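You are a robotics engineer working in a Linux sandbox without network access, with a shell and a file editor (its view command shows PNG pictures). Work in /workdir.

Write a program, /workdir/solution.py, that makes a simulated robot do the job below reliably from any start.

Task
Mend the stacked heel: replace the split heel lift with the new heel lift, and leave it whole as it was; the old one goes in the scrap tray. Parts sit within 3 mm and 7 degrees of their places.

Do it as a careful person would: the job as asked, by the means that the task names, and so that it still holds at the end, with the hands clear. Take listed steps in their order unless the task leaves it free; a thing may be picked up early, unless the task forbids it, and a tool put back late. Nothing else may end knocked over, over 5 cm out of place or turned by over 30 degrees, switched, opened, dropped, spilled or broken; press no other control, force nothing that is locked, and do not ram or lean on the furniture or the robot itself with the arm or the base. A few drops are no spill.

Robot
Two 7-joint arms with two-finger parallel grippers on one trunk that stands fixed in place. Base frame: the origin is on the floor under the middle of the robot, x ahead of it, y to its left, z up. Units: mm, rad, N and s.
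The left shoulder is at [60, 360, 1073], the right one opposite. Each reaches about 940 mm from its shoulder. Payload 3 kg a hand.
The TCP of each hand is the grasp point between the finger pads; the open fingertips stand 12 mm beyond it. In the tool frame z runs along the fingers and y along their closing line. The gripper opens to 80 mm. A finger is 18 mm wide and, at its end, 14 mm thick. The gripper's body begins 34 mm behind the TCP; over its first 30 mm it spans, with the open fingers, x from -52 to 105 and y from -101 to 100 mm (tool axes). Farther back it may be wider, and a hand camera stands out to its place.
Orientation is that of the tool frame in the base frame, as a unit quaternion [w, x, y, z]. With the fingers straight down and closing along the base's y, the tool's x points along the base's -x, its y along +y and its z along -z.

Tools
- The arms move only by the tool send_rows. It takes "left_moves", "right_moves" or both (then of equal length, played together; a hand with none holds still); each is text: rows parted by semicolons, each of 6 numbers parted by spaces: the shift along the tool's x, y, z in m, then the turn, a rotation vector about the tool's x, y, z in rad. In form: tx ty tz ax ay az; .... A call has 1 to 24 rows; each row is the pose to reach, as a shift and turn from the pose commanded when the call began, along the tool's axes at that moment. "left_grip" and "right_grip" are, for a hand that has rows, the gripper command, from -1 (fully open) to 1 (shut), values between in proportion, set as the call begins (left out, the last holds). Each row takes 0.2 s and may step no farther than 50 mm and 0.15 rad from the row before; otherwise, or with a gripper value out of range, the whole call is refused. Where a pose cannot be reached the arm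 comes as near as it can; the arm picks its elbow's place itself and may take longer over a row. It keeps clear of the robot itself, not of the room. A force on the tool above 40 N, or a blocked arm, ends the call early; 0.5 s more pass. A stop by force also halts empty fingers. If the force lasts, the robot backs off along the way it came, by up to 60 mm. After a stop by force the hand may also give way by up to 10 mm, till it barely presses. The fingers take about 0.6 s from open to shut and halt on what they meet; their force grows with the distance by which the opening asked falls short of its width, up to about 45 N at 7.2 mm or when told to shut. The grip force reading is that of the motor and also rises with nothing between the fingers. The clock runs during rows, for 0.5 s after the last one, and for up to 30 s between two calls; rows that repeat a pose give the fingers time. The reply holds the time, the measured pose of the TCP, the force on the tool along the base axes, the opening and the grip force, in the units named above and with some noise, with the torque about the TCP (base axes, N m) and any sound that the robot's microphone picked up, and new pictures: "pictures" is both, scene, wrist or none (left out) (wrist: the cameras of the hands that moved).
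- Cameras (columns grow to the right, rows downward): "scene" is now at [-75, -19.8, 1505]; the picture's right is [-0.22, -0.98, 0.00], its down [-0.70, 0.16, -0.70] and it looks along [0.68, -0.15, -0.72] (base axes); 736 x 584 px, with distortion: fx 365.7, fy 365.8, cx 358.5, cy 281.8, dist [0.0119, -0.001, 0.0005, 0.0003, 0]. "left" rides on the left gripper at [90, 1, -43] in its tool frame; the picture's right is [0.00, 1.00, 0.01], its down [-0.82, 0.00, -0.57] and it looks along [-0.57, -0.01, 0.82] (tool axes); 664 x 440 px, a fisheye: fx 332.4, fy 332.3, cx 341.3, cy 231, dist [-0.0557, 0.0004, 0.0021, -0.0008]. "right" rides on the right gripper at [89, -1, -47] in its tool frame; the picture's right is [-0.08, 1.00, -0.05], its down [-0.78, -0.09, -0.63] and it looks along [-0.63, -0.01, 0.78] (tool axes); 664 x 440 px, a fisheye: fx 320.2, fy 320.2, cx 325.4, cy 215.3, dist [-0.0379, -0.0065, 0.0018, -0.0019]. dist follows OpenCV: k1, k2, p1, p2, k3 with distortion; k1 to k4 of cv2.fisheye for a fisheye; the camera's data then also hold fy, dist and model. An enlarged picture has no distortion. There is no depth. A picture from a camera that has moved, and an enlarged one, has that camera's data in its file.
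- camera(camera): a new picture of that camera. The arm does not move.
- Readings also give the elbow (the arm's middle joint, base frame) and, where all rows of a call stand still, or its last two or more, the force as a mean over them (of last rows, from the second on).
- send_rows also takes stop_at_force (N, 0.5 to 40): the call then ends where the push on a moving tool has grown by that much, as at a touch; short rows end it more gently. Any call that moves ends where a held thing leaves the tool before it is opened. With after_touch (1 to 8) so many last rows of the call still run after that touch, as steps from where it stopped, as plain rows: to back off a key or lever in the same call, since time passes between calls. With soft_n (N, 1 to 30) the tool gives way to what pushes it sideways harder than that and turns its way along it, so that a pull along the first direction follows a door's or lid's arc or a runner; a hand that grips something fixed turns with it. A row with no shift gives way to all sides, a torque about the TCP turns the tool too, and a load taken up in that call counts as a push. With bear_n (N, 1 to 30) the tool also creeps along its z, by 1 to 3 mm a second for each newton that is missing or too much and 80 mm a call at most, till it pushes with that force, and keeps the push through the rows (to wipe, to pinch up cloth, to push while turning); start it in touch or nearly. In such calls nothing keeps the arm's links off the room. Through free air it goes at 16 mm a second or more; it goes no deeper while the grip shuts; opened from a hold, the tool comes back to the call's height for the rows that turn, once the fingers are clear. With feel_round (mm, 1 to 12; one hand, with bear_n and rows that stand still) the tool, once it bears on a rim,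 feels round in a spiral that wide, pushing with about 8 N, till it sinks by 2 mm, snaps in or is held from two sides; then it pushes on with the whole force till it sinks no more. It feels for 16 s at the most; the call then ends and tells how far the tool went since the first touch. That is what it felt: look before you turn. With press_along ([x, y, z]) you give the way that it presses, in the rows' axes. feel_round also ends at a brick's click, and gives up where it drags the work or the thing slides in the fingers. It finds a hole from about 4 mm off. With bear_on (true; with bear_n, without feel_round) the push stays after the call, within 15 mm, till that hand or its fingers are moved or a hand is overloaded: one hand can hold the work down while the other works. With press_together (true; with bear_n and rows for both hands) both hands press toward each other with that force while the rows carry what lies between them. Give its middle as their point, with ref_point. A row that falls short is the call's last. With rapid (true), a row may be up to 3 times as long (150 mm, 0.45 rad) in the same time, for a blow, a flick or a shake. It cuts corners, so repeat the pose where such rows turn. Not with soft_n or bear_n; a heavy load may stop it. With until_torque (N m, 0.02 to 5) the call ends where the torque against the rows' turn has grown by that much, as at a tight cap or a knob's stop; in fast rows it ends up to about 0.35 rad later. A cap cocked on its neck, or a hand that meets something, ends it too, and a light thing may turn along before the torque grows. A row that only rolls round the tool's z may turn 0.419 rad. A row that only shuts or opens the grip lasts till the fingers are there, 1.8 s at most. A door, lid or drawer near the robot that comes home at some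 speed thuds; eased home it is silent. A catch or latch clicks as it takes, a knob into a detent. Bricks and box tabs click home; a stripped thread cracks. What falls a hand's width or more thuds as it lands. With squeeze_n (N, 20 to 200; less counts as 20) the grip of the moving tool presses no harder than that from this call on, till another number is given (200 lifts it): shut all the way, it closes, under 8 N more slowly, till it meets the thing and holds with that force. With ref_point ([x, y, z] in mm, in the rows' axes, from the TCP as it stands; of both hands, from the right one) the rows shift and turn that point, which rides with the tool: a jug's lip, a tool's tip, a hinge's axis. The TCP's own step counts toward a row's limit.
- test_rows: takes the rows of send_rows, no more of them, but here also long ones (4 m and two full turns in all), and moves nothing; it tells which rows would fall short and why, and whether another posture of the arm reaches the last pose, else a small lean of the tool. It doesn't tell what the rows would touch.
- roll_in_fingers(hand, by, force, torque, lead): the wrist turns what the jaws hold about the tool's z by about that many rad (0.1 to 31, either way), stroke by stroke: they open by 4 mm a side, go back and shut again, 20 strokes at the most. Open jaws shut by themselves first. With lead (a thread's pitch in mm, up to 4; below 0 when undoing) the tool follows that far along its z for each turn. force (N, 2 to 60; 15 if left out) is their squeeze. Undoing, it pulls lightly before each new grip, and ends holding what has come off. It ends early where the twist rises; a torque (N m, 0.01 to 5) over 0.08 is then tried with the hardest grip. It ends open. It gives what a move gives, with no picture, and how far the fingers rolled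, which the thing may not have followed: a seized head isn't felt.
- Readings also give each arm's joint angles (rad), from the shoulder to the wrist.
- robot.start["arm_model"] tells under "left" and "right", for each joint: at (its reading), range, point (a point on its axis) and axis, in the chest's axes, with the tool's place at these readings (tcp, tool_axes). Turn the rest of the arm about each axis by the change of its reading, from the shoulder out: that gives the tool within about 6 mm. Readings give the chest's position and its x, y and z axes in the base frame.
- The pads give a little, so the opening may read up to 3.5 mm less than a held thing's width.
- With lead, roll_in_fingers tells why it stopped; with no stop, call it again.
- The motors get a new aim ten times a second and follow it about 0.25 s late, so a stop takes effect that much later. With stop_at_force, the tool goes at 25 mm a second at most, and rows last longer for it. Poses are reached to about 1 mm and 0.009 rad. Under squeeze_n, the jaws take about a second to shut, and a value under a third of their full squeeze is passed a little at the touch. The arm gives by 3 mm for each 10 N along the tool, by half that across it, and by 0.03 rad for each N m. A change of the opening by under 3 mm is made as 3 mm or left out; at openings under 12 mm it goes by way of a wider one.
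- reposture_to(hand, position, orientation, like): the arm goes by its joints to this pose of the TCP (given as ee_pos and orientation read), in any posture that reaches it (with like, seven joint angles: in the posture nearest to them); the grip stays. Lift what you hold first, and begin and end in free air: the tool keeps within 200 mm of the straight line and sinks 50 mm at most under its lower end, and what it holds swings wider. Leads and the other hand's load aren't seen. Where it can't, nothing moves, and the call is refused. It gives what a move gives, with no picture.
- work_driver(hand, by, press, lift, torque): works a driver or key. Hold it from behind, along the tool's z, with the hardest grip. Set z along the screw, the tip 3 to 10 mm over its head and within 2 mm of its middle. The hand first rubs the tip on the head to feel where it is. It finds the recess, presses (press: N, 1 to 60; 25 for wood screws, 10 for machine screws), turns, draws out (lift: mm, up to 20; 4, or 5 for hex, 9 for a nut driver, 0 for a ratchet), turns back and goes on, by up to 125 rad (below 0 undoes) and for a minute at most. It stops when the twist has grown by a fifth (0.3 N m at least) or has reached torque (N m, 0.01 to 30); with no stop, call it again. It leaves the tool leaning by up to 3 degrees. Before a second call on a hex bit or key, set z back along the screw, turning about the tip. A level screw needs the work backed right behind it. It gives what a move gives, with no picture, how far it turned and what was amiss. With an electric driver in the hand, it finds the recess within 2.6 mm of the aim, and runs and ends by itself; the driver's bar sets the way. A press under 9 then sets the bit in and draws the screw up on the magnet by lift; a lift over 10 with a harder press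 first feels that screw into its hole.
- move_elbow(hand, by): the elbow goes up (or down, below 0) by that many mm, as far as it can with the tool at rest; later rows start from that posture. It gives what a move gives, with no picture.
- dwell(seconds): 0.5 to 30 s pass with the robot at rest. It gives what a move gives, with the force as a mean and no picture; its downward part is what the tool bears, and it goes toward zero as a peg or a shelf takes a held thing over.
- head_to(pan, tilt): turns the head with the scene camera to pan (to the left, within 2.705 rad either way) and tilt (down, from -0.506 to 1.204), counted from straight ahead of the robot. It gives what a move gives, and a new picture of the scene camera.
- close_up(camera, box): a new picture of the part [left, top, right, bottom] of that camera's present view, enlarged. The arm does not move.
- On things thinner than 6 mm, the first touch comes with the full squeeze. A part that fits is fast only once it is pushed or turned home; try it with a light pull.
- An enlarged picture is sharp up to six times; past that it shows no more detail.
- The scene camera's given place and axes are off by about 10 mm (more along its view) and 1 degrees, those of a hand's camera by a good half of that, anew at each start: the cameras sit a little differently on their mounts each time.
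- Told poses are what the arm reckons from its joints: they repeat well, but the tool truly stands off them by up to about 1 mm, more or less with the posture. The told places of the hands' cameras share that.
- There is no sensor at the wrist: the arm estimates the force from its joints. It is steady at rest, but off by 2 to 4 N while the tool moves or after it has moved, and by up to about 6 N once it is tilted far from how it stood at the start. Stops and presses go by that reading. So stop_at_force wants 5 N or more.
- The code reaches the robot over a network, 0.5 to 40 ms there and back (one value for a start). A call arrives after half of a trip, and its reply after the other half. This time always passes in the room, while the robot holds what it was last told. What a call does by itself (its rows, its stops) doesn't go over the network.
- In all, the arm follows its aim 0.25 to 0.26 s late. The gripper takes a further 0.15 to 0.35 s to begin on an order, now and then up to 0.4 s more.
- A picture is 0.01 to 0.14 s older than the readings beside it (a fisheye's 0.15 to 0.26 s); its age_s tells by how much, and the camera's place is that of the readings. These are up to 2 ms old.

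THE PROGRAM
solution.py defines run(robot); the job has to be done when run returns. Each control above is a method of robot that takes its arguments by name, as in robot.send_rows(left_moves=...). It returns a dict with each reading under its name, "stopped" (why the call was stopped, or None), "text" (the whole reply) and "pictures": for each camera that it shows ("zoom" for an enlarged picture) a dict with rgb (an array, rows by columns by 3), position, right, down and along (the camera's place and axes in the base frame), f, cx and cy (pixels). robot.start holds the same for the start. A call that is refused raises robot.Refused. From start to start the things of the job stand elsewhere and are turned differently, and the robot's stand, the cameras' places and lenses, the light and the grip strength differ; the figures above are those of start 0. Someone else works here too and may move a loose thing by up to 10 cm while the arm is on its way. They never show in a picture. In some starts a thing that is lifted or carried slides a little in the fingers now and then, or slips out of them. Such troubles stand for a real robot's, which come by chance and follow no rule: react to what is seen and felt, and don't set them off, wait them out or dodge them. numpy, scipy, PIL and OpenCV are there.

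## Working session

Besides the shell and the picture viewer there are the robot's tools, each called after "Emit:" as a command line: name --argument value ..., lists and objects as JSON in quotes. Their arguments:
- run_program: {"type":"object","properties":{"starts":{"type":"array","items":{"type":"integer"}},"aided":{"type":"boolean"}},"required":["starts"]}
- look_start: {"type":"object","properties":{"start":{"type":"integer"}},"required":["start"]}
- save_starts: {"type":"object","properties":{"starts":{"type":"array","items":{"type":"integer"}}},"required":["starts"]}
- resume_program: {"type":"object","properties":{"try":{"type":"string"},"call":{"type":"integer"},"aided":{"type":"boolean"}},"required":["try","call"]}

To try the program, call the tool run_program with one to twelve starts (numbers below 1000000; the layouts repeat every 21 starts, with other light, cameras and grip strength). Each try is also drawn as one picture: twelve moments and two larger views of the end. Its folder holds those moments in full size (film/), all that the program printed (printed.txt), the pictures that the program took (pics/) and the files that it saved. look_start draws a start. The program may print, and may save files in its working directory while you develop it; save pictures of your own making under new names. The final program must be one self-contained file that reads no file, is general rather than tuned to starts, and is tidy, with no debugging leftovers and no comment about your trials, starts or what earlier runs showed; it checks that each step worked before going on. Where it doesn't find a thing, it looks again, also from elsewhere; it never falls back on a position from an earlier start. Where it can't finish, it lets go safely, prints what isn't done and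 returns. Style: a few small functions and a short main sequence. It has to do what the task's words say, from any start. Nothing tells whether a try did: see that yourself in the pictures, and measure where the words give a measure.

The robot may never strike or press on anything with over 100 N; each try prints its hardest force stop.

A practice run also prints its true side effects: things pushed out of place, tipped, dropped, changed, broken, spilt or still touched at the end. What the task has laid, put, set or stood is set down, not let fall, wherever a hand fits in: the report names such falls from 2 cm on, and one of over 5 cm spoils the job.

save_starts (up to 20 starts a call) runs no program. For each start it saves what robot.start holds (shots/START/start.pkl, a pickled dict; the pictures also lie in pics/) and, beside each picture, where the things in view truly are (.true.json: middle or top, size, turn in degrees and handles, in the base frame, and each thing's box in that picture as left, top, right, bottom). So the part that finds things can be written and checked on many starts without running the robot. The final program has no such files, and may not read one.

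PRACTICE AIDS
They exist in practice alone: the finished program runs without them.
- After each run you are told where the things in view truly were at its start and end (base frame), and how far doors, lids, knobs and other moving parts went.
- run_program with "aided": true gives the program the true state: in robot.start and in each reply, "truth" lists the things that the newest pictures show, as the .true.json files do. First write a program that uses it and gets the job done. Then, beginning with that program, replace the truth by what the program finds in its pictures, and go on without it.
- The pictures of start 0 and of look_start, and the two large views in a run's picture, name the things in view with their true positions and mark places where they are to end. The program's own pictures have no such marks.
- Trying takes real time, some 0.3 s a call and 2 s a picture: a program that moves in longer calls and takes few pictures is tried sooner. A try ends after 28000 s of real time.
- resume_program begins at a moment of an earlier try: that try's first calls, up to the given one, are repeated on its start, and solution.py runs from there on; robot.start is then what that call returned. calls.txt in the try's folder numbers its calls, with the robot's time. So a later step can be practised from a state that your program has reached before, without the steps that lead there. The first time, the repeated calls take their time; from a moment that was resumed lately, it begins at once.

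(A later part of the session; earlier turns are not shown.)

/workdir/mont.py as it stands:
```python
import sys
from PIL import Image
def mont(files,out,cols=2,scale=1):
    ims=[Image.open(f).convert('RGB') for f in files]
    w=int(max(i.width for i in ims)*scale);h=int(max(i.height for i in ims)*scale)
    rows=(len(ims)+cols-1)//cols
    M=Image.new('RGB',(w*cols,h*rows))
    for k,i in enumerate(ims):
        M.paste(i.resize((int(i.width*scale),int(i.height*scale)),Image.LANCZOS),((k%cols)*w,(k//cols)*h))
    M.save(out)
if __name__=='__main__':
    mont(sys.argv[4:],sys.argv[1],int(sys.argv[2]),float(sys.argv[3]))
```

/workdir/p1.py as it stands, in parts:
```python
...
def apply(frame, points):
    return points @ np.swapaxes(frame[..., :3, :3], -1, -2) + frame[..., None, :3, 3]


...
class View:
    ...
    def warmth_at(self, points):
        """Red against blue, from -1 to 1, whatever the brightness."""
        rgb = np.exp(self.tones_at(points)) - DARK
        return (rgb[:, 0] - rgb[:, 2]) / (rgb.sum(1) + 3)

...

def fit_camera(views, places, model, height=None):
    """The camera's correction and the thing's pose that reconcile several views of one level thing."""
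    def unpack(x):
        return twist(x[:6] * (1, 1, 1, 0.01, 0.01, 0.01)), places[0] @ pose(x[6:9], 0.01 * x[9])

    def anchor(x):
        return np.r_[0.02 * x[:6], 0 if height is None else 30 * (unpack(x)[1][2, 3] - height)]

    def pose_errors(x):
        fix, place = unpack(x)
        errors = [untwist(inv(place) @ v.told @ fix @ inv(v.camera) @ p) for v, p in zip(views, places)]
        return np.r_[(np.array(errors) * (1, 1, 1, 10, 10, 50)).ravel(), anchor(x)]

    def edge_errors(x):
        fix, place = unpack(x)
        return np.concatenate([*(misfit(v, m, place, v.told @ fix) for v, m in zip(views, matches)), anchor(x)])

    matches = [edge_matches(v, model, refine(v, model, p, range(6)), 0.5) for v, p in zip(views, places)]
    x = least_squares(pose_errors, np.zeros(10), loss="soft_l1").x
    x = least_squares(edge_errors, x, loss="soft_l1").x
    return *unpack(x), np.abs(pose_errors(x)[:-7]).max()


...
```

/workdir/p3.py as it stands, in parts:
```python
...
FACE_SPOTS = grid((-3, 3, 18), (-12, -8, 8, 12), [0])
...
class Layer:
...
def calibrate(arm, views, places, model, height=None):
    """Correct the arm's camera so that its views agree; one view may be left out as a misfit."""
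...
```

```bash
cd /workdir && cat p3.py; cat rec.py build.sh data.py dv.py
```

```text
# ---------------------------------------------------------------- finding things

GOOD_FIT = 0.6
FACE_SPOTS = grid((-3, 3, 18), (-12, -8, 8, 12), [0])


@dataclass
class Layer:
    name: str
    level: int
    place: np.ndarray | None = None
    warmth: float | None = None

    @cached_property
    def model(self):
        return layer_model(self.level)

    def looks_like(self, view, place):
        warmth = np.median(view.warmth_at(apply(place, FACE_SPOTS)))
        print("#   warmth", self.name, round(warmth, 3), self.warmth)
        return warmth > 0.15 if self.warmth is None else abs(warmth - self.warmth) < 0.08 + 0.2 * abs(self.warmth)


class Shop:
    """The robot and what it knows of the work."""

    def __init__(self, robot):
        self.robot = robot
        self.right, self.left = self.arms = Arm(robot, "right"), Arm(robot, "left")
        self.heel = self.bench = self.tray = None
        self.layers = []

    @property
    def clear_z(self):
        return self.heel[2, 3] + 60

    def seat(self, level):
        return raised(self.heel, THICK * (level - TIP_LEVEL))

    def on_heel(self, place):
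        return norm(place[:2, 3] - self.heel[:2, 3]) < 35 and place[2, 3] > self.seat(0)[2, 3] - THICK

    def stow(self, arm):
        home = arm.polar(-0.25 * arm.mid_turn, 380, arm.shoulder[2] + 30)
        if not close(arm.aim, home, 5, 0.1):
            arm.travel(home, home[2, 3] - 80)

    def travel(self, arm, goal):
        self.stow(self.left if arm is self.right else self.right)
        arm.travel(goal, self.clear_z)


def stripe_spots(view, count):
    """Pixels that look like the heel's stripes: dark over light over red."""
    tone = cv2.blur(np.log(view.picture["rgb"] + DARK), (5, 1))
    light, red = tone.mean(2), tone[..., 0] - tone[..., 2]
    score = np.max([np.min([light - np.roll(light, k, 0), light - np.roll(light, 2 * k, 0),
                            1.5 * (np.roll(red, -k, 0) - np.roll(red, k, 0)),
                            3.0 * (np.roll(red, -k, 0) - np.roll(red, -2 * k, 0))], 0) for k in (2, 3, 4)], 0)
    peaks = zip(*np.nonzero(score == ndimage.maximum_filter(score, 25)))
    return [peak[::-1] for peak in sorted(peaks, key=lambda p: -score[p])[:count]]


def spot_heel(shop):
    """The heel's rough pose, from the head camera."""
    arm, model = shop.right, layer_model(TIP_LEVEL)
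    pan, tilt = shop.robot.start["head pan, tilt"]
    for turn in (0.0, -0.3, 0.4, -0.9):
        if turn:
            arm.move(arm.polar(turn, 420, arm.shoulder[2] + 80))
        view = View(shop.robot.head_to(pan=pan + turn, tilt=tilt)["pictures"]["scene"])
        for pixel in stripe_spots(view, 10):
            ray = view.camera[:3, 3] + np.outer(np.geomspace(600, 1600, 25), view.ray(pixel)) + 1.5 * THICK * UP
            centres = [p for p in ray if norm(p - arm.shoulder) < 950 and p[2] < arm.shoulder[2]]
            if centres:
                zoom = View(enlarge(shop.robot, "scene", view, pixel, 0.09 * view.picture["f"]))
                fit, place = fit_flat(zoom, model, centres, 50)
                print("# spot", pixel, round(fit, 2), show(place), support(zoom, stack_model(TIP_LEVEL), place))
                if fit > GOOD_FIT and support(zoom, stack_model(TIP_LEVEL), place) > GOOD_FIT:
                    return place
    raise Miss("the heel was not found")


def viewpoint(arm, point, z, turn=0.0, aside=0.0):
    """An upright hand pose at height z, as nearly over the point as the arm reaches."""
    radius = min(norm(point[:2] - arm.shoulder[:2]), 735)
    return arm.polar(arm.bearing(point), radius, z) @ pose((0, aside, 0), turn)


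def circle_round(shop, arm, model, place):
    """Views of a level thing from several sides, and its pose as each of them has it."""
    views, places = [], []
    for turn, aside, height in ((0, 70, 40), (1.3, 0, 30), (0, -70, 110), (0, 0, 0), (-0.8, 0, 70), (-1.4, 0, 0)):
        shop.travel(arm, viewpoint(arm, place[:3, 3], shop.clear_z + height, turn, aside))
        view = arm.look_at(place[:3, 3] - THICK * UP, 65 if views else 90)
        depths = span(12, 6) if views else span(48, 8)
        fit, found = fit_flat(view, model, place[:3, 3] + np.outer(depths, UP), 35 if views else 60)
        print("# circle", round(fit, 2), show(found))
        if fit > GOOD_FIT:
            place = found
            views.append(view)
            places.append(found)
    if len(views) < 5:
        raise Miss(f"the {arm.side} camera had too few good views to be calibrated")
    return views, places


def calibrate(arm, views, places, model, height=None):
    """Correct the arm's camera so that its views agree; one view may be left out as a misfit."""
    for odd in (None, *range(len(views))):
        kept = [k for k in range(len(views)) if k != odd]
        fix, place, worst = fit_camera([views[k] for k in kept], [places[k] for k in kept], model, height)
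        print("# calib", odd, untwist(fix).round(3), show(place), round(worst, 2))
        if worst < 2.5:
            arm.fix, arm.calibrated = fix, height is not None
            return place
    raise Miss(f"the views of the {arm.side} camera do not agree")


def press_top(shop, level, force):
    """Press on the stack with the fingertips, either side of the pins; gives the height of its top."""
    arm, touching = shop.right, raised(shop.seat(level), FINGERTIP)
    shop.travel(arm, raised(shop.heel, 45))
    arm.jaws(14)
    arm.feel(raised(touching, -25), force)
    height = arm.hand[2, 3] - FINGERTIP
    arm.rise(shop.clear_z)
    arm.jaws(80)
    return height


def measure_heel(shop):
    """Find the heel, calibrate the right hand's camera on it and tell which lift is split."""
    arm, model = shop.right, stack_model(TIP_LEVEL)
    shop.stow(shop.left)
    shop.heel = spot_heel(shop)
    views, places = circle_round(shop, arm, model, shop.heel)
    shop.heel = calibrate(arm, views, places, model)
    shop.heel = calibrate(arm, views, places, model, press_top(shop, TIP_LEVEL, 8))
    side = np.argmax([abs((inv(p) @ v.camera)[1, 3] / (inv(p) @ v.camera)[2, 3]) for v, p in zip(views, places)])
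    level = cracked_level(views[side], refine(views[side], model, places[side], range(6)))
    if level is None:
        raise Miss("no lift shows a split")
    return level


def survey(shop, radius=620.0):
    """Yield wide views of the bench from along the arm's reach."""
    arm = shop.right
    for turn in (0.0, 0.35, 0.7, -0.35):
        shop.travel(arm, arm.polar(arm.bearing(shop.heel[:3, 3]) + turn, radius, shop.clear_z + 130, 0.35))
        view = arm.look()
        shop.bench.add(view, arm.hand, arm.loaded)
        yield view


def search(shop, name, find, views=()):
    """Try `find` on the given views, then on new ones from ever other places."""
    for batch in (views, survey(shop, 660), survey(shop, 500)):
        for view in batch:
            place = find(view)
            if place is not None:
                return place
    raise Miss(f"the {name} was not found")


def tray_in(shop, view):
    floor = grid(span(50, 10), span(40, 10), [0])
    for score, place in candidates(view, tray_model(), shop.bench.centre + TRAY[2] * UP, 600, 8, 2.5):
        blue = np.mean(view.warmth_at(apply(place, floor)) < -0.15)
        print("# tray", round(score, 2), round(blue, 2), show(place))
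        if score > 0.45 and blue > 0.6:
            return refine(view, tray_model(), place, (0, 1, 5))
    return None


def layer_in(shop, view, layer):
    """Look for a loose layer in a wide view just taken, and check each likely spot in an enlarged one."""
    others = [other.place[:2, 3] for other in shop.layers if other is not layer and other.place is not None]
    centre = np.r_[view.camera[:2, 3], shop.bench.height + THICK + REST_HEIGHT / 2]
    for score, place in candidates(view, layer.model, centre, 400, 12):
        print("# cand", round(score, 2), show(place))
        if score > 0.3 and layer.looks_like(view, place) and all(norm(place[:2, 3] - xy) > 25 for xy in others):
            zoom = shop.right.look_at(place[:3, 3], 60)
            fit, found = fit_flat(zoom, layer.model, place[:3, 3] + np.outer((-7, 7), UP), 25)
            print("# cand fit", round(fit, 2), show(found))
            if fit > GOOD_FIT and layer.looks_like(zoom, found):
                return found
    return None


def locate(shop, layer):
    """Find a layer whose place is not known: on the heel, or anywhere on the bench."""
    if layer.warmth is not None:
        shop.travel(shop.right, raised(shop.heel, 75))
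        layer.place = look_again(shop.right, layer, shop.seat(layer.level))
    if layer.place is None:
        layer.place = search(shop, layer.name, lambda view: layer_in(shop, view, layer))


def look_again(arm, layer, place):
    """The layer's exact pose if it lies about there, else None."""
    view = arm.look_at(place[:3, 3], 55)
    near = place @ twist(grid(span(4, 1), span(4, 1), span(2, 2), [0], [0], span(0.08, 0.04)))
    fit, found = best_fit(view, layer.model, [place, *best_places(view, layer.model, near, 0.5, 2)])
    face = support(view, layer.model[layer.model[:, 0, 0] > 5], found)
    print("# again", layer.name, round(fit, 2), round(face, 2), show(found))
    if fit < GOOD_FIT or face < 0.45 or not layer.looks_like(view, found):
        return None
    if layer.warmth is None:
        layer.warmth = np.median(view.warmth_at(apply(found, FACE_SPOTS)))
    return found


def look_in_hand(arm, layer):
    """Measure how the layer sits in the fingers now; `arm.grip` is the hand's pose in the layer's frame."""
    view = arm.look_at((arm.hand @ inv(arm.grip))[:3, 3], 48)
    hand = view.told @ inv(arm.mount)
    fit, found = best_fit(view, layer.model, [hand @ inv(arm.grip)], range(6))
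    if fit < 0.85:
        slid = hand @ twist(grid(span(15, 1), [0], span(9, 1), [0], span(0.5, 0.05), [0])) @ inv(arm.grip)
        fit, found = best_fit(view, layer.model, [found, *best_places(view, layer.model, slid, 0.5, 6)], range(6))
    print("# in hand", layer.name, round(fit, 2), show(inv(found) @ hand), "was", show(arm.grip))
    if fit > GOOD_FIT:
        arm.grip = inv(found) @ hand
    return fit > GOOD_FIT


# ---------------------------------------------------------------- handling layers

def grip_pose(level, quarter=0, pitch=0.0):
    """The hand's pose in a layer's frame, with the fingertips just short of the layer's underside."""
    x = BREAST - (59.0 - 2.0 * level) / 2 if quarter % 2 else 3.0
    return pose((x, 0, FINGERTIP * np.cos(pitch) + 9 * abs(np.sin(pitch)) - THICK + 1.0), quarter * np.pi / 2, pitch)


def choose_grip(shop, layer):
    """The plainest grip that an arm reaches with room for its hand."""
    if shop.on_heel(layer.place):
        return shop.right, grip_pose(layer.level)
    options = []
    for arm in shop.arms:
        for quarter, awkward in enumerate((0, 14, 6, 14)):
            for pitch in (0.0, -0.15, 0.15, -0.3, 0.3, 0.45, 0.6):
                grip = grip_pose(layer.level, quarter, pitch)
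                if arm.slack(layer.place @ grip) > 0:
                    options.append((awkward + 30 * abs(pitch) + 12 * (arm is shop.left), arm, grip))
    costs = [o[0] for o in options] + shop.bench.crowding([layer.place @ o[2] for o in options]) if options else []
    if min(costs, default=1000) >= 1000:
        raise Miss(f"no hand can get at the {layer.name}")
    print("# grip", min(costs), options[np.argmin(costs)][0], options[np.argmin(costs)][1].side, show(options[np.argmin(costs)][2]))
    return options[np.argmin(costs)][1:]


def pick(shop, layer):
    """Take the layer from wherever it is; gives the arm that holds it."""
    if layer.place is None:
        locate(shop, layer)
    arm, grip = choose_grip(shop, layer)
    place, layer.place = layer.place, None
    if not arm.calibrated:
        place = calibrate(arm, *circle_round(shop, arm, layer.model, place), layer.model, place[2, 3])
    shop.travel(arm, raised(place @ grip, 60))
    arm.jaws(80)
    place = look_again(arm, layer, place)
    if place is None:
        raise Miss(f"the {layer.name} is no longer where it was")
    arm.move(place @ grip, 5, stop_at_force=10)
    arm.jaws(0)
    arm.grip = inv(place) @ arm.hand
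    if not arm.loaded or abs(arm.opening - width(layer.level)) > 6:
        arm.jaws(80)
        raise Miss(f"the fingers missed the {layer.name}")
    arm.move(raised(arm.aim, 15), 3)
    arm.move(raised(arm.aim, 35), 8)
    if not arm.loaded:
        raise Miss(f"the {layer.name} slipped out of the fingers")
    look_in_hand(arm, layer)
    return arm


def set_down(arm, hand, leeway, opening=80.0):
    """Lower what is held until it bears, and let go if that is no more than `leeway` above this hand pose."""
    arm.go(raised(hand, 5), 4, stop_at_force=8) and arm.feel(raised(hand, -1.5), 8)
    if not arm.loaded:
        raise Miss("the part slipped out of the fingers")
    if arm.hand[2, 3] - hand[2, 3] > leeway:
        raise Miss("the part met something before it was down")
    arm.move(arm.hand)
    place = arm.hand @ inv(arm.grip)
    arm.jaws(opening)
    arm.move(raised(arm.aim, 65), 15)
    return place


def parking_spot(shop, arm, layer):
    """A pose for the layer on bare bench, where the right hand can later take it with the plain grip."""
    bench, plain = shop.bench, grip_pose(layer.level)
    room = bench.room()[::6, ::6]
    points = bench.points[::6, ::6]
    for other in shop.layers:
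        if other.place is not None:
            room = np.minimum(room, norm(points[..., :2] - other.place[:2, 3], axis=2) - 35)
    spots, costs = [], []
    for point, free in zip(points[room > 50], room[room > 50]):
        for turn in (-1.5, -0.75, 0.0, 0.75, 1.5, 2.3, 3.1):
            spot = pose(point + THICK * UP, shop.right.bearing(point) + turn)
            slack = shop.right.slack(spot @ plain)
            if slack > 10 and arm.slack(spot @ arm.grip) > 5:
                spots.append(spot)
                costs.append(norm(point[:2] - arm.aim[:2, 3]) / 50 + abs(wrap(yaw_of(spot @ arm.grip) - yaw_of(arm.aim)))
                             + max(68 - free, 0) / 3 + max(90 - bench.depth(point), 0) / 10 + max(60 - slack, 0) / 20)
    if not spots:
        raise Miss("there is no free spot on the bench")
    costs = costs + bench.crowding(spots @ plain) + bench.crowding(spots @ arm.grip)
    print("# spot", len(spots), min(costs), show(spots[np.argmin(costs)]))
    return spots[np.argmin(costs)]


def park(shop, arm, layer):
    """Set the held layer down on the bench."""
    spot = parking_spot(shop, arm, layer)
    shop.travel(arm, raised(spot @ arm.grip, 130))
    shop.bench.add(arm.look(), arm.hand, True)
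    print("# room", shop.bench.room_at(spot[:3, 3]))
    if shop.bench.room_at(spot[:3, 3]) < 42:
        raise Miss("the spot on the bench is no longer free")
    look_in_hand(arm, layer)
    arm.move(raised(spot @ arm.grip, 30), 10, stop_at_force=10)
    set_down(arm, spot @ arm.grip, 7)
    layer.place = look_again(arm, layer, spot)


def tray_pose(shop, arm, layer):
    """A hand pose that lays the held layer on the tray's floor, leaning only where the arm is too short."""
    hands, costs = [], []
    body = np.concatenate([apply(inv(arm.grip), layer.model[:, 0]), grid((-9, 9), (-46, 46), [-FINGERTIP])])
    for yaw, pitch, x, y in grid(np.radians(np.arange(0, 360, 15)), (0, -0.15, -0.3, 0.3, 0.5), span(16, 8), span(16, 8)):
        hand = pose((x, y, 0), yaw, pitch)
        points = apply(hand, body)
        gap = (TRAY[:2] / 2 - 3 - np.abs(points[:, :2])).min()
        hand = raised(shop.tray @ hand, TRAY_FLOOR - TRAY[2] - points[:, 2].min())
        if gap > 3 and arm.slack(hand) > 0:
            hands.append(hand)
            costs.append(40 * abs(pitch) - min(gap, 12) + abs(wrap(yaw_of(hand) - yaw_of(arm.aim))))
    if not hands:
        return None
    costs = costs + shop.bench.crowding(hands) / 2
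    print("# tray pose", min(costs), show(hands[np.argmin(costs)]))
    return hands[np.argmin(costs)] if min(costs) < 400 else None


def scrap(shop, arm, layer):
    """Lay the held layer in the tray, which is looked at again on the way down."""
    for height in (190, 100):
        hand, known = tray_pose(shop, arm, layer), shop.tray
        if hand is None:
            raise Miss("the tray is out of reach")
        shop.travel(arm, raised(hand, height)) if height > 100 else arm.move(raised(hand, height), 10, stop_at_force=12)
        shop.tray = search(shop, "scrap tray", lambda view: tray_in(shop, view), [arm.look()])
        if norm(shop.tray[:2, 3] - known[:2, 3]) > 8 or not close(arm.aim, raised(hand, height), 5, 0.1):
            raise Miss("the tray is no longer where it was")
    look_in_hand(arm, layer)
    hand = tray_pose(shop, arm, layer)
    arm.move(raised(hand, 40), 10, stop_at_force=10)
    place = set_down(arm, raised(hand, 1.5), 8, arm.opening + 9)
    layer.place = look_again(arm, layer, pose((*place[:2, 3], shop.bench.height + TRAY_FLOOR + THICK), yaw_of(place)))


def stack(shop, arm, layer):
    """Thread the held layer on to the pins; one that sits awkwardly in the hand is set down to be taken anew."""
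    plain, seat = grip_pose(layer.level), shop.seat(layer.level)
    if arm is shop.right and close(arm.grip, plain, 12, 0.2):
        shop.travel(arm, raised(shop.heel, THICK + 8) @ arm.grip)
        if look_in_hand(arm, layer) and close(arm.grip, plain, 12, 0.2):
            arm.move(raised(shop.heel, THICK + 3) @ arm.grip, 3, stop_at_force=8)
            set_down(arm, seat @ arm.grip, shop.heel[2, 3] - seat[2, 3] + THICK - PINS_BELOW_TOP - 4)
            layer.place = look_again(arm, layer, seat)
            return
    park(shop, arm, layer)


def is_parked(shop, layer):
    return not shop.on_heel(layer.place)


def is_scrapped(shop, layer):
    return (np.abs(apply(inv(shop.tray) @ layer.place, layer.model[:, 0])[:, :2]) < TRAY[:2] / 2).all()


def is_stacked(shop, layer):
    return close(layer.place, shop.seat(layer.level), 2.8, 0.1)


def recover(shop, why):
    print(f"Trying again: {why}")
    for arm in shop.arms:
        if not arm.loaded and arm.opening < 75:
            arm.jaws(80)
        arm.go(raised(arm.aim, max(shop.clear_z - arm.aim[2, 3], 0)), 15)


def bring(shop, layer, put, is_done):
    """Pick and put a layer until it is seen where it should be."""
    for _ in range(10):
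        try:
            arm = next((arm for arm in shop.arms if arm.loaded), None)
            if arm is None and layer.place is None:
                locate(shop, layer)
            if arm is None and is_done(shop, layer):
                return
            put(shop, arm or pick(shop, layer), layer)
        except Miss as why:
            recover(shop, why)
    raise Miss(f"could not {put.__name__} the {layer.name}")


def press_home(shop):
    for force in (28, 34, 36):
        height = press_top(shop, TIP_LEVEL, force)
        print("# pressed", height - shop.heel[2, 3])
        if height < shop.heel[2, 3] + 0.45:
            return
    raise Miss("the rubber tip did not go home")


# ---------------------------------------------------------------- the job

def mend(shop):
    level = measure_heel(shop)
    upper = [Layer("rubber tip" if k == TIP_LEVEL else f"lift {k + 1}", k, shop.seat(k)) for k in range(TIP_LEVEL, level, -1)]
    split, new = Layer("split lift", level, shop.seat(level)), Layer("new lift", level)
    shop.layers = [*upper, split, new]
    shop.bench = Bench(shop.heel[:3, 3] - HEEL_HEIGHT * UP)
    views = list(survey(shop))
    shop.bench.find_front()
    print("# front", shop.bench.front, shop.bench.depth(shop.heel[:3, 3]))
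    shop.tray = search(shop, "scrap tray", lambda view: tray_in(shop, view), views)
    locate(shop, new)
    for layer in upper:
        bring(shop, layer, park, is_parked)
    bring(shop, split, scrap, is_scrapped)
    for layer in (new, *reversed(upper)):
        bring(shop, layer, stack, is_stacked)
    press_home(shop)


def run(robot):
    shop = Shop(robot)
    try:
        mend(shop)
        print("The heel is mended.")
    except Miss as why:
        print(f"Not done: {why}")
    for arm in shop.arms:
        shop.stow(arm)

import sys as _sys, pickle as _pickle
class _Rec:
    """development wrapper: logs every call"""
    def __init__(s,robot):
        s._r=robot; s.start=robot.start; s.Refused=robot.Refused; s.log=[]; s.tag=''
        s._keep('start',{},robot.start)
    def _keep(s,name,kw,r):
        d={k:v for k,v in r.items() if k!='pictures'}
        d['pictures']={c:{k:v for k,v in p.items() if k!='rgb'} for c,p in r.get('pictures',{}).items()}
        s.log.append((name,s.tag,kw,d))
    def __getattr__(s,name):
        def f(**kw):
            r=getattr(s._r,name)(**kw); s._keep(name,kw,r); return r
        return f
_run=run
def run(robot):
    r=_Rec(robot); old=_sys.stdout; _sys.stdout=open('log.txt','w')
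    try: _run(r)
    finally:
        _sys.stdout.close(); _sys.stdout=old; _pickle.dump(r.log,open('log.pkl','wb'))
        print(''.join(l for l in open('log.txt') if not l.startswith(('#',' ')))[-600:])
def show(T):
    e=np.degrees(Rotation.from_matrix(T[:3,:3]).as_euler('ZYX'))
    return '[%.1f %.1f %.1f | %.1f %.1f %.1f]'%(*T[:3,3],*e)
cat p1.py p2.py p3.py rec.py > solution.py; python3 -c "import solution"
import json,glob,pickle,numpy as np
from PIL import Image
from lib0 import rot_of
def loadpic(png):
    d=json.load(open(png[:-4]+'.json'))
    d={k:(np.array(v) if isinstance(v,list) else v) for k,v in d.items()}
    d['rgb']=np.array(Image.open(png).convert('RGB')); d['file']=png; return d
def loadrun(run):
    """list of (name,tag,kw,reply) with pictures filled in"""
    log=pickle.load(open(run+'/log.pkl','rb'))
    files={c:sorted(glob.glob(f'{run}/pics/*_{c}.png'),key=lambda f:int(f.split('/')[-1].split('_')[0])) for c in ['scene','left','right','zoom']}
    for n,t,kw,r in log:
        for c in r['pictures']:
            if not files[c]: continue
            f=files[c].pop(0); r['pictures'][c]['rgb']=np.array(Image.open(f).convert('RGB')); r['pictures'][c]['file']=f
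    return log
from data import *
import cv2,time
def overlay(S,view,model,place,scale=1):
    im=np.ascontiguousarray((255*(view.picture['rgb']/255.)**0.7).astype('u1'))
    pts,px,n,g=S.edge_matches(view,model,place,0.5)
    for p,gg in zip(view.project(S.apply(place,pts)),g):
        cv2.circle(im,tuple(np.int32(np.clip(p,-1e4,1e4)*16)),24,(0,255,0) if abs(gg)<0.3 else (255,0,0),-1,cv2.LINE_AA,4)
    return im
def save(ims,out,cols,size=480):
    rows=(len(ims)+cols-1)//cols; M=Image.new('RGB',(size*cols,size*rows))
    for k,i in enumerate(ims):
        i=Image.fromarray(np.uint8(i)); s=size/max(i.size); M.paste(i.resize((int(i.width*s),int(i.height*s)),Image.LANCZOS),((k%cols)*size,(k//cols)*size))
    M.save(out)
def truepose(S,t):
    L=t['size'][0]
    return S.pose(t['centre'],np.radians(t['yaw']))@S.pose((L/2-26,0,5))
def find(r,name): return [t for t in r['truth'] if t['name']==name][0]
def fmt(S,T):
    u=S.untwist(T); return '[%.2f %.2f %.2f | %.2f %.2f %.2f]'%(*u[:3],*np.degrees(u[3:]))
```

View /workdir/runs/006_start0/film.png

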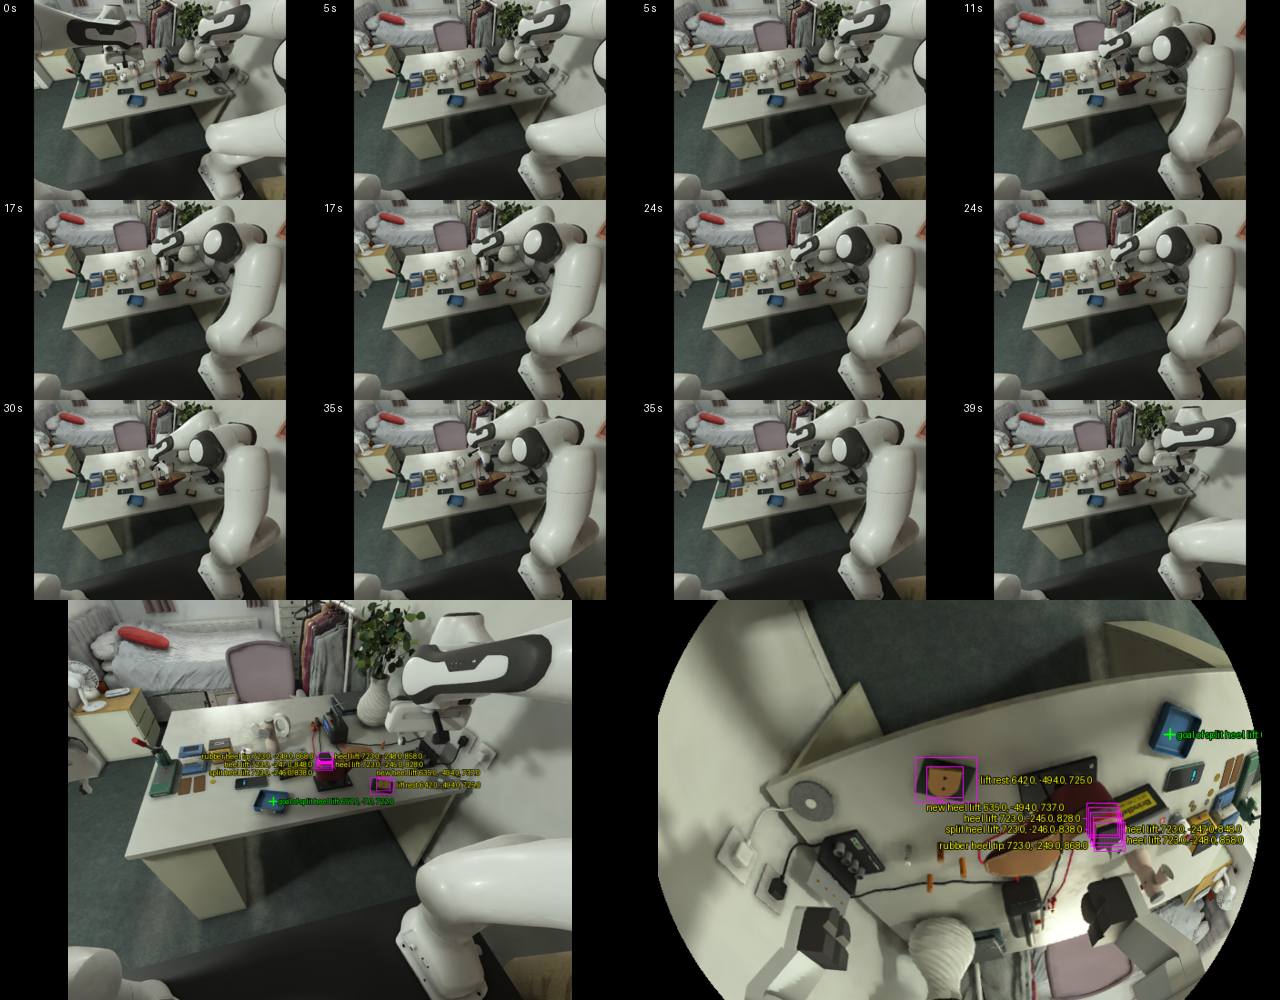

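```bash
cd /workdir && ls runs/006_start0/pics && python3 mont.py v/a.png 4 0.5 runs/006_start0/pics/*zoom.png && cat shots/0/pics/*scene*.true.json | python3 -c "
import json,sys
d=json.load(sys.stdin)
for t in (d if isinstance(d,list) else d.get('things',d)): print({k:v for k,v in t.items() if k in ('name','centre','size','yaw','top')})"
```

```text
000_left.json
000_left.png
000_right.json
000_right.png
000_scene.json
000_scene.png
002_scene.json
002_scene.png
003_zoom.json
003_zoom.png
006_zoom.json
006_zoom.png
009_zoom.json
009_zoom.png
011_zoom.json
011_zoom.png
014_zoom.json
014_zoom.png
016_zoom.json
016_zoom.png
019_zoom.json
019_zoom.png
{'name': 'heel lift', 'centre': [723.0, -245.0, 828.0], 'size': [59.0, 58.0, 10.0], 'yaw': -90.0}
{'name': 'new heel lift', 'centre': [635.0, -494.0, 737.0], 'size': [57.0, 55.0, 10.0], 'yaw': 154.0}
{'name': 'heel lift', 'centre': [723.0, -247.0, 848.0], 'size': [55.0, 53.0, 10.0], 'yaw': -90.0}
{'name': 'heel lift', 'centre': [723.0, -248.0, 858.0], 'size': [53.0, 50.0, 10.0], 'yaw': -90.0}
{'name': 'rubber heel tip', 'centre': [723.0, -249.0, 868.0], 'size': [51.0, 48.0, 10.0], 'yaw': -90.0}
{'name': 'split heel lift', 'centre': [723.0, -246.0, 838.0], 'size': [57.0, 55.0, 10.0], 'yaw': -90.0}
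{'name': 'heel scrap', 'top': [657.0, -7.0, 722.0], 'size': [119.0, 99.0], 'yaw': -113.0}
{'name': 'scrap tray', 'centre': [657.0, -7.0, 731.0], 'size': [125.0, 105.0, 26.0], 'yaw': -113.0}
{'name': 'lift rest', 'centre': [642.0, -494.0, 725.0], 'size': [90.0, 75.0, 14.0], 'yaw': -124.0}
```

```bash
cd /workdir && python3 - <<'E'
import re
s=open('p1.py').read()
s=s.replace("def fit_camera(views, places, model, height=None):","def fit_camera(views, places, model, height):")
s=s.replace("0 if height is None else 30 * (unpack(x)[1][2, 3] - height)]","30 * (unpack(x)[1][2, 3] - height)]")
open('p1.py','w').write(s)
s=open('p3.py').read()
s=s.replace("def calibrate(arm, views, places, model, height=None):","def calibrate(arm, views, places, model, height):")
s=s.replace("arm.fix, arm.calibrated = fix, height is not None","arm.fix, arm.calibrated = fix, True")
s=s.replace("    shop.heel = calibrate(arm, views, places, model)\n","    shop.heel = calibrate(arm, views, places, model, np.median([place[2, 3] for place in places]))\n")
open('p3.py','w').write(s)
E
sh build.sh
```

```text
(no output)
```

Emit:
run_program --starts '[0]' --aided true

```text
start 0: the program ran to its end; ended at 571 s after 348 calls; force stops 0; side effects: none; picture: runs/007_start0/film.png
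truly, at the start (base frame, mm): heel lift middle [723.0, -245.0, 828.0], turned -90.0 degrees; new heel lift middle [635.0, -494.0, 737.0], turned 154.0 degrees; heel lift middle [723.0, -247.0, 848.0], turned -90.0 degrees; heel lift middle [723.0, -248.0, 858.0], turned -90.0 degrees; rubber heel tip middle [723.0, -249.0, 868.0], turned -90.0 degrees; split heel lift middle [723.0, -246.0, 838.0], turned -90.0 degrees; heel scrap top [657.0, -7.0, 722.0], turned -113.0 degrees; scrap tray middle [657.0, -7.0, 731.0], turned -113.0 degrees; lift rest middle [642.0, -494.0, 725.0], turned -124.0 degrees
truly, at the end (base frame, mm): heel lift middle [723.0, -245.0, 828.0], turned -90.0 degrees; new heel lift middle [635.0, -494.0, 737.0], turned 154.0 degrees; heel lift middle [723.0, -247.0, 848.0], turned -90.0 degrees; heel lift middle [723.0, -248.0, 858.0], turned -90.0 degrees; rubber heel tip middle [723.0, -249.0, 868.0], turned -90.0 degrees; split heel lift middle [723.0, -246.0, 838.0], turned -90.0 degrees; heel scrap top [657.0, -7.0, 722.0], turned -113.0 degrees; lift rest middle [642.0, -494.0, 725.0], turned -124.0 degrees
truly, parts that move: bobble remover power slides from 0 (shut) to 14 (open) mm: 0 at the start, 0 to 0 on the way, 0 at the end; battery charger switch slides from 0 (shut) to 14 (open) mm: 0 at the start, 0 to 0 on the way, 0 at the end; cell charger lid turns from 0 (shut) to 105 (open) degrees: 97.7 at the start, 97.7 to 97.7 on the way, 97.7 at the end
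Trying again: the rubber tip is no longer where it was
Trying again: the rubber tip was not found
Trying again: the rubber tip was not found
Trying again: the rubber tip was not found
Trying again: the rubber tip was not found
Trying again: the rubber tip was not found
Trying again: the rubber tip was not found
Trying again: the rubber tip was not found
Trying again: the rubber tip was not found
Trying again: the rubber tip was not found
Not done: could not park the rubber tip
```

```bash
cd /workdir && cat runs/007_start0/log.txt | cut -c1-200 | sed -n 14,75p
```

```text
# circle 0.76 [716.2 -241.6 889.0 | -88.6 0.0 0.0]
# calib None [ 5.124e+00  5.808e+00  6.237e+00 -3.000e-03 -1.000e-02  2.500e-02] [722.4 -248.8 889.1 | -90.4 0.0 0.0] 0.97
# right 33.5 [713.0 -246.2 949.1 | -70.3 0.0 0.0] -> [713.0 -246.4 948.8 | -70.3 -0.0 0.2] [-1.4, -0.6, 1.1] 80.0 0.0  
# right 34.8 [722.4 -248.8 949.1 | -90.4 0.0 0.0] -> [722.6 -249.1 949.1 | -90.5 -0.2 0.0] [-1.5, 0.1, 2.3] 80.0 0.0  
# right 36.1 [722.4 -248.8 934.1 | -90.4 0.0 0.0] -> [722.7 -248.8 934.1 | -90.4 0.0 0.2] [-0.6, 0.4, 1.5] 80.0 0.2  
# right 38.0 [722.4 -248.8 934.1 | -90.4 0.0 0.0] -> [722.7 -248.8 934.3 | -90.4 0.0 0.2] [-0.6, 0.4, 1.5] 14.2 0.2  
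# right 42.6 [722.4 -248.8 904.3 | -90.4 0.0 0.0] -> [722.3 -248.6 903.9 | -90.4 0.0 0.0] [-1.6, -0.3, -0.5] 14.2 0.0  
# right 46.1 [722.4 -248.8 876.1 | -90.4 0.0 0.0] -> [722.7 -248.4 885.0 | -90.4 0.0 0.0] [-1.9, 0.4, 1.6] 14.2 0.1 stopped in row 15 (right hand): the force on the tool changed by as much as was aske
# right 47.4 [722.7 -248.4 949.1 | -90.4 0.0 0.0] -> [722.7 -248.9 949.3 | -90.4 0.0 0.2] [-2.6, 0.6, -0.6] 14.2 0.1  
# right 49.6 [722.7 -248.4 949.1 | -90.4 0.0 0.0] -> [722.8 -248.9 949.3 | -90.4 -0.2 0.0] [-2.6, 0.6, -0.5] 80.0 0.1  
# calib None [ 4.4040e+00 -4.1820e+00  1.8824e+01 -3.0000e-03 -1.0000e-02  2.5000e-02] [722.4 -248.8 873.0 | -90.4 0.0 0.0] 1.01
# marks [0.02 0.56 0.01 0.01]
# right 53.8 [671.6 -257.3 1063.0 | 9.5 20.1 -0.0] -> [670.6 -257.6 1062.8 | 9.6 19.9 0.0] [-1.7, -0.6, 0.7] 80.0 0.0  
# right 56.1 [599.4 -53.9 1063.0 | 29.6 20.1 0.0] -> [598.7 -54.3 1062.9 | 29.5 20.0 -0.3] [-1.2, 0.9, 0.3] 80.0 0.1  
# right 58.5 [461.8 112.5 1063.0 | 49.6 20.1 0.0] -> [460.9 112.4 1062.3 | 49.5 20.0 -0.2] [-0.3, -1.1, 0.7] 80.0 0.0  
# right 63.1 [669.6 -473.2 1063.0 | -10.5 20.1 -0.0] -> [669.6 -474.2 1062.7 | -10.8 20.1 -0.2] [-2.4, 1.5, 0.8] 80.0 0.0  
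# front (array([ 0.99999046, -0.00436331,  0.        ]), np.float64(537.9480826598485)) 185.54764066822827
# tray 0.94 0.68 [659.9 -13.8 744.0 | 70.0 0.0 0.0]
# right 67.7 [711.0 -250.7 1063.0 | 9.5 20.1 -0.0] -> [710.0 -250.9 1062.6 | 9.4 20.0 0.0] [-2.5, 0.0, 0.2] 80.0 0.0  
# cand 0.78 [630.9 -498.6 735.0 | 155.0 0.0 0.0]
#   warmth new lift 0.296 None
# cand fit 0.77 [631.2 -492.6 743.2 | 153.6 0.0 0.0]
#   warmth new lift 0.239 None
# right 75.3 [722.4 -251.8 936.0 | -90.4 0.0 0.0] -> [722.3 -252.5 935.7 | -90.5 0.2 -0.0] [-1.0, 0.7, 0.5] 80.0 0.1  
# right 76.6 [722.4 -251.8 936.0 | -90.4 0.0 0.0] -> [722.3 -252.7 935.8 | -90.4 0.2 -0.0] [-1.0, 0.5, 0.5] 80.0 0.1  
# again rubber tip 0.94 0.97 [722.5 -248.9 872.3 | -90.5 0.0 0.0]
#   warmth rubber tip 0.007 None
Trying again: the rubber tip is no longer where it was
# right 77.7 [722.4 -251.8 936.0 | -90.4 0.0 0.0] -> [722.3 -252.7 935.8 | -90.4 0.2 -0.0] [-1.0, 0.5, 0.6] 80.0 0.1  
# left 78.7 [432.8 434.3 1103.0 | 11.3 0.0 0.0] -> [433.2 434.0 1103.4 | 11.1 -0.2 0.1] [0.5, 0.0, -1.0] 80.0 0.0  
# right 82.4 [711.0 -250.7 1063.0 | 9.5 20.1 -0.0] -> [710.1 -251.0 1063.6 | 9.7 20.1 0.1] [-1.6, 0.0, -0.5] 80.0 0.2  
# cand 0.53 [632.7 -498.8 735.0 | 155.0 0.0 0.0]
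#   warmth rubber tip 0.294 None
# cand 0.52 [775.2 -242.3 735.0 | -95.0 0.0 0.0]
#   warmth rubber tip 0.027 None
# cand 0.49 [752.7 -243.8 735.0 | -85.0 0.0 0.0]
#   warmth rubber tip 0.028 None
# cand 0.48 [775.2 -261.8 735.0 | 95.0 0.0 0.0]
#   warmth rubber tip 0.027 None
# cand 0.46 [646.2 -447.8 735.0 | -115.0 0.0 0.0]
#   warmth rubber tip 0.003 None
# cand 0.46 [809.7 90.7 735.0 | 80.0 0.0 0.0]
#   warmth rubber tip -0.152 None
# cand 0.43 [637.2 -462.8 735.0 | -100.0 0.0 0.0]
#   warmth rubber tip 0.258 None
# cand fit 0.34 [644.9 -452.7 722.7 | -116.0 0.0 0.0]
# cand 0.43 [989.7 -482.3 735.0 | -100.0 0.0 0.0]
#   warmth rubber tip 0.044 None
# cand 0.43 [1013.7 -93.8 735.0 | 95.0 0.0 0.0]
#   warmth rubber tip 0.1 None
# cand 0.42 [847.2 -458.3 735.0 | 80.0 0.0 0.0]
#   warmth rubber tip 0.045 None
# cand 0.42 [821.7 -209.3 735.0 | -65.0 0.0 0.0]
#   warmth rubber tip 0.044 None
# cand 0.42 [907.2 -29.3 735.0 | 5.0 0.0 0.0]
#   warmth rubber tip 0.012 None
# right 87.9 [634.1 -34.1 1063.0 | 29.6 20.1 0.0] -> [633.2 -34.1 1062.7 | 29.6 20.2 -0.1] [-0.7, -1.2, -0.8] 80.0 0.0  
# cand 0.48 [788.7 -375.4 735.0 | 85.0 0.0 0.0]
#   warmth rubber tip 0.03 None
# cand 0.48 [809.7 -349.9 735.0 | -95.0 0.0 0.0]
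#   warmth rubber tip 0.025 None
# cand 0.48 [811.2 -360.4 735.0 | -95.0 0.0 0.0]
```

```bash
cd /workdir && python3 - <<'E'
s=open('p3.py').read()
s=s.replace('''    warmth: float | None = None
''','''    warmths: tuple = (-1.0, 1.0)
    handled: bool = False
''')
s=s.replace('''        print("#   warmth", self.name, round(warmth, 3), self.warmth)
        return warmth > 0.15 if self.warmth is None else abs(warmth - self.warmth) < 0.08 + 0.2 * abs(self.warmth)
''','''        print("#   warmth", self.name, round(warmth, 3), np.round(self.warmths, 2))
        return self.warmths[0] < warmth < self.warmths[1]
''')
s=s.replace("    if layer.warmth is not None:\n        shop.travel","    if layer.handled:\n        shop.travel")
s=s.replace('''    if layer.warmth is None:
        layer.warmth = np.median(view.warmth_at(apply(found, FACE_SPOTS)))
''','''    if not layer.handled:
        warmth = np.median(view.warmth_at(apply(found, FACE_SPOTS)))
        layer.warmths, layer.handled = warmth + np.array([-1, 1]) * (0.08 + 0.2 * abs(warmth)), True
''')
s=s.replace('Layer("new lift", level)','Layer("new lift", level, warmths=(0.15, 1.0))')
s=s.replace("for _ in range(10):\n        try:","for _ in range(4):\n        try:")
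open('p3.py','w').write(s)
E
sh build.sh
```

```text
(no output)
```

Emit:
run_program --starts '[0]' --aided true

```text
start 0: the program ran to its end; ended at 291 s after 152 calls; force stops 0; side effects: none; picture: runs/008_start0/film.png
truly, at the start (base frame, mm): heel lift middle [723.0, -245.0, 828.0], turned -90.0 degrees; new heel lift middle [635.0, -494.0, 737.0], turned 154.0 degrees; heel lift middle [723.0, -247.0, 848.0], turned -90.0 degrees; heel lift middle [723.0, -248.0, 858.0], turned -90.0 degrees; rubber heel tip middle [723.0, -249.0, 868.0], turned -90.0 degrees; split heel lift middle [723.0, -246.0, 838.0], turned -90.0 degrees; heel scrap top [657.0, -7.0, 722.0], turned -113.0 degrees; scrap tray middle [657.0, -7.0, 731.0], turned -113.0 degrees; lift rest middle [642.0, -494.0, 725.0], turned -124.0 degrees
truly, at the end (base frame, mm): heel lift middle [723.0, -245.0, 828.0], turned -90.0 degrees; new heel lift middle [635.0, -494.0, 737.0], turned 154.0 degrees; heel lift middle [595.0, -597.0, 723.0], turned -67.0 degrees; heel lift middle [593.0, -329.0, 723.0], turned 4.0 degrees; rubber heel tip middle [608.0, -178.0, 723.0], turned -67.0 degrees; split heel lift middle [648.0, -3.0, 727.0], turned -22.0 degrees; heel scrap top [657.0, -7.0, 722.0], turned -113.0 degrees; lift rest middle [642.0, -494.0, 725.0], turned -124.0 degrees
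truly, parts that move: bobble remover power slides from 0 (shut) to 14 (open) mm: 0 at the start, 0 to 0 on the way, 0 at the end; battery charger switch slides from 0 (shut) to 14 (open) mm: 0 at the start, 0 to 0 on the way, 0 at the end; cell charger lid turns from 0 (shut) to 105 (open) degrees: 97.7 at the start, 97.7 to 97.7 on the way, 97.7 at the end
Trying again: the right hand did not arrive (stopped in row 14 (right hand): the force on the tool changed by as much as was asked; the commanded pose now lies on the row's line, as far along as the tool got)
Trying again: the right hand did not arrive (stopped in row 3 (right hand): the force on the tool changed by as much as was asked; the commanded pose now lies on the row's line, as far along as the tool got)
Trying again: the right hand did not arrive (out of reach)
Trying again: the right hand did not arrive (out of reach)
Not done: could not stack the new lift
```

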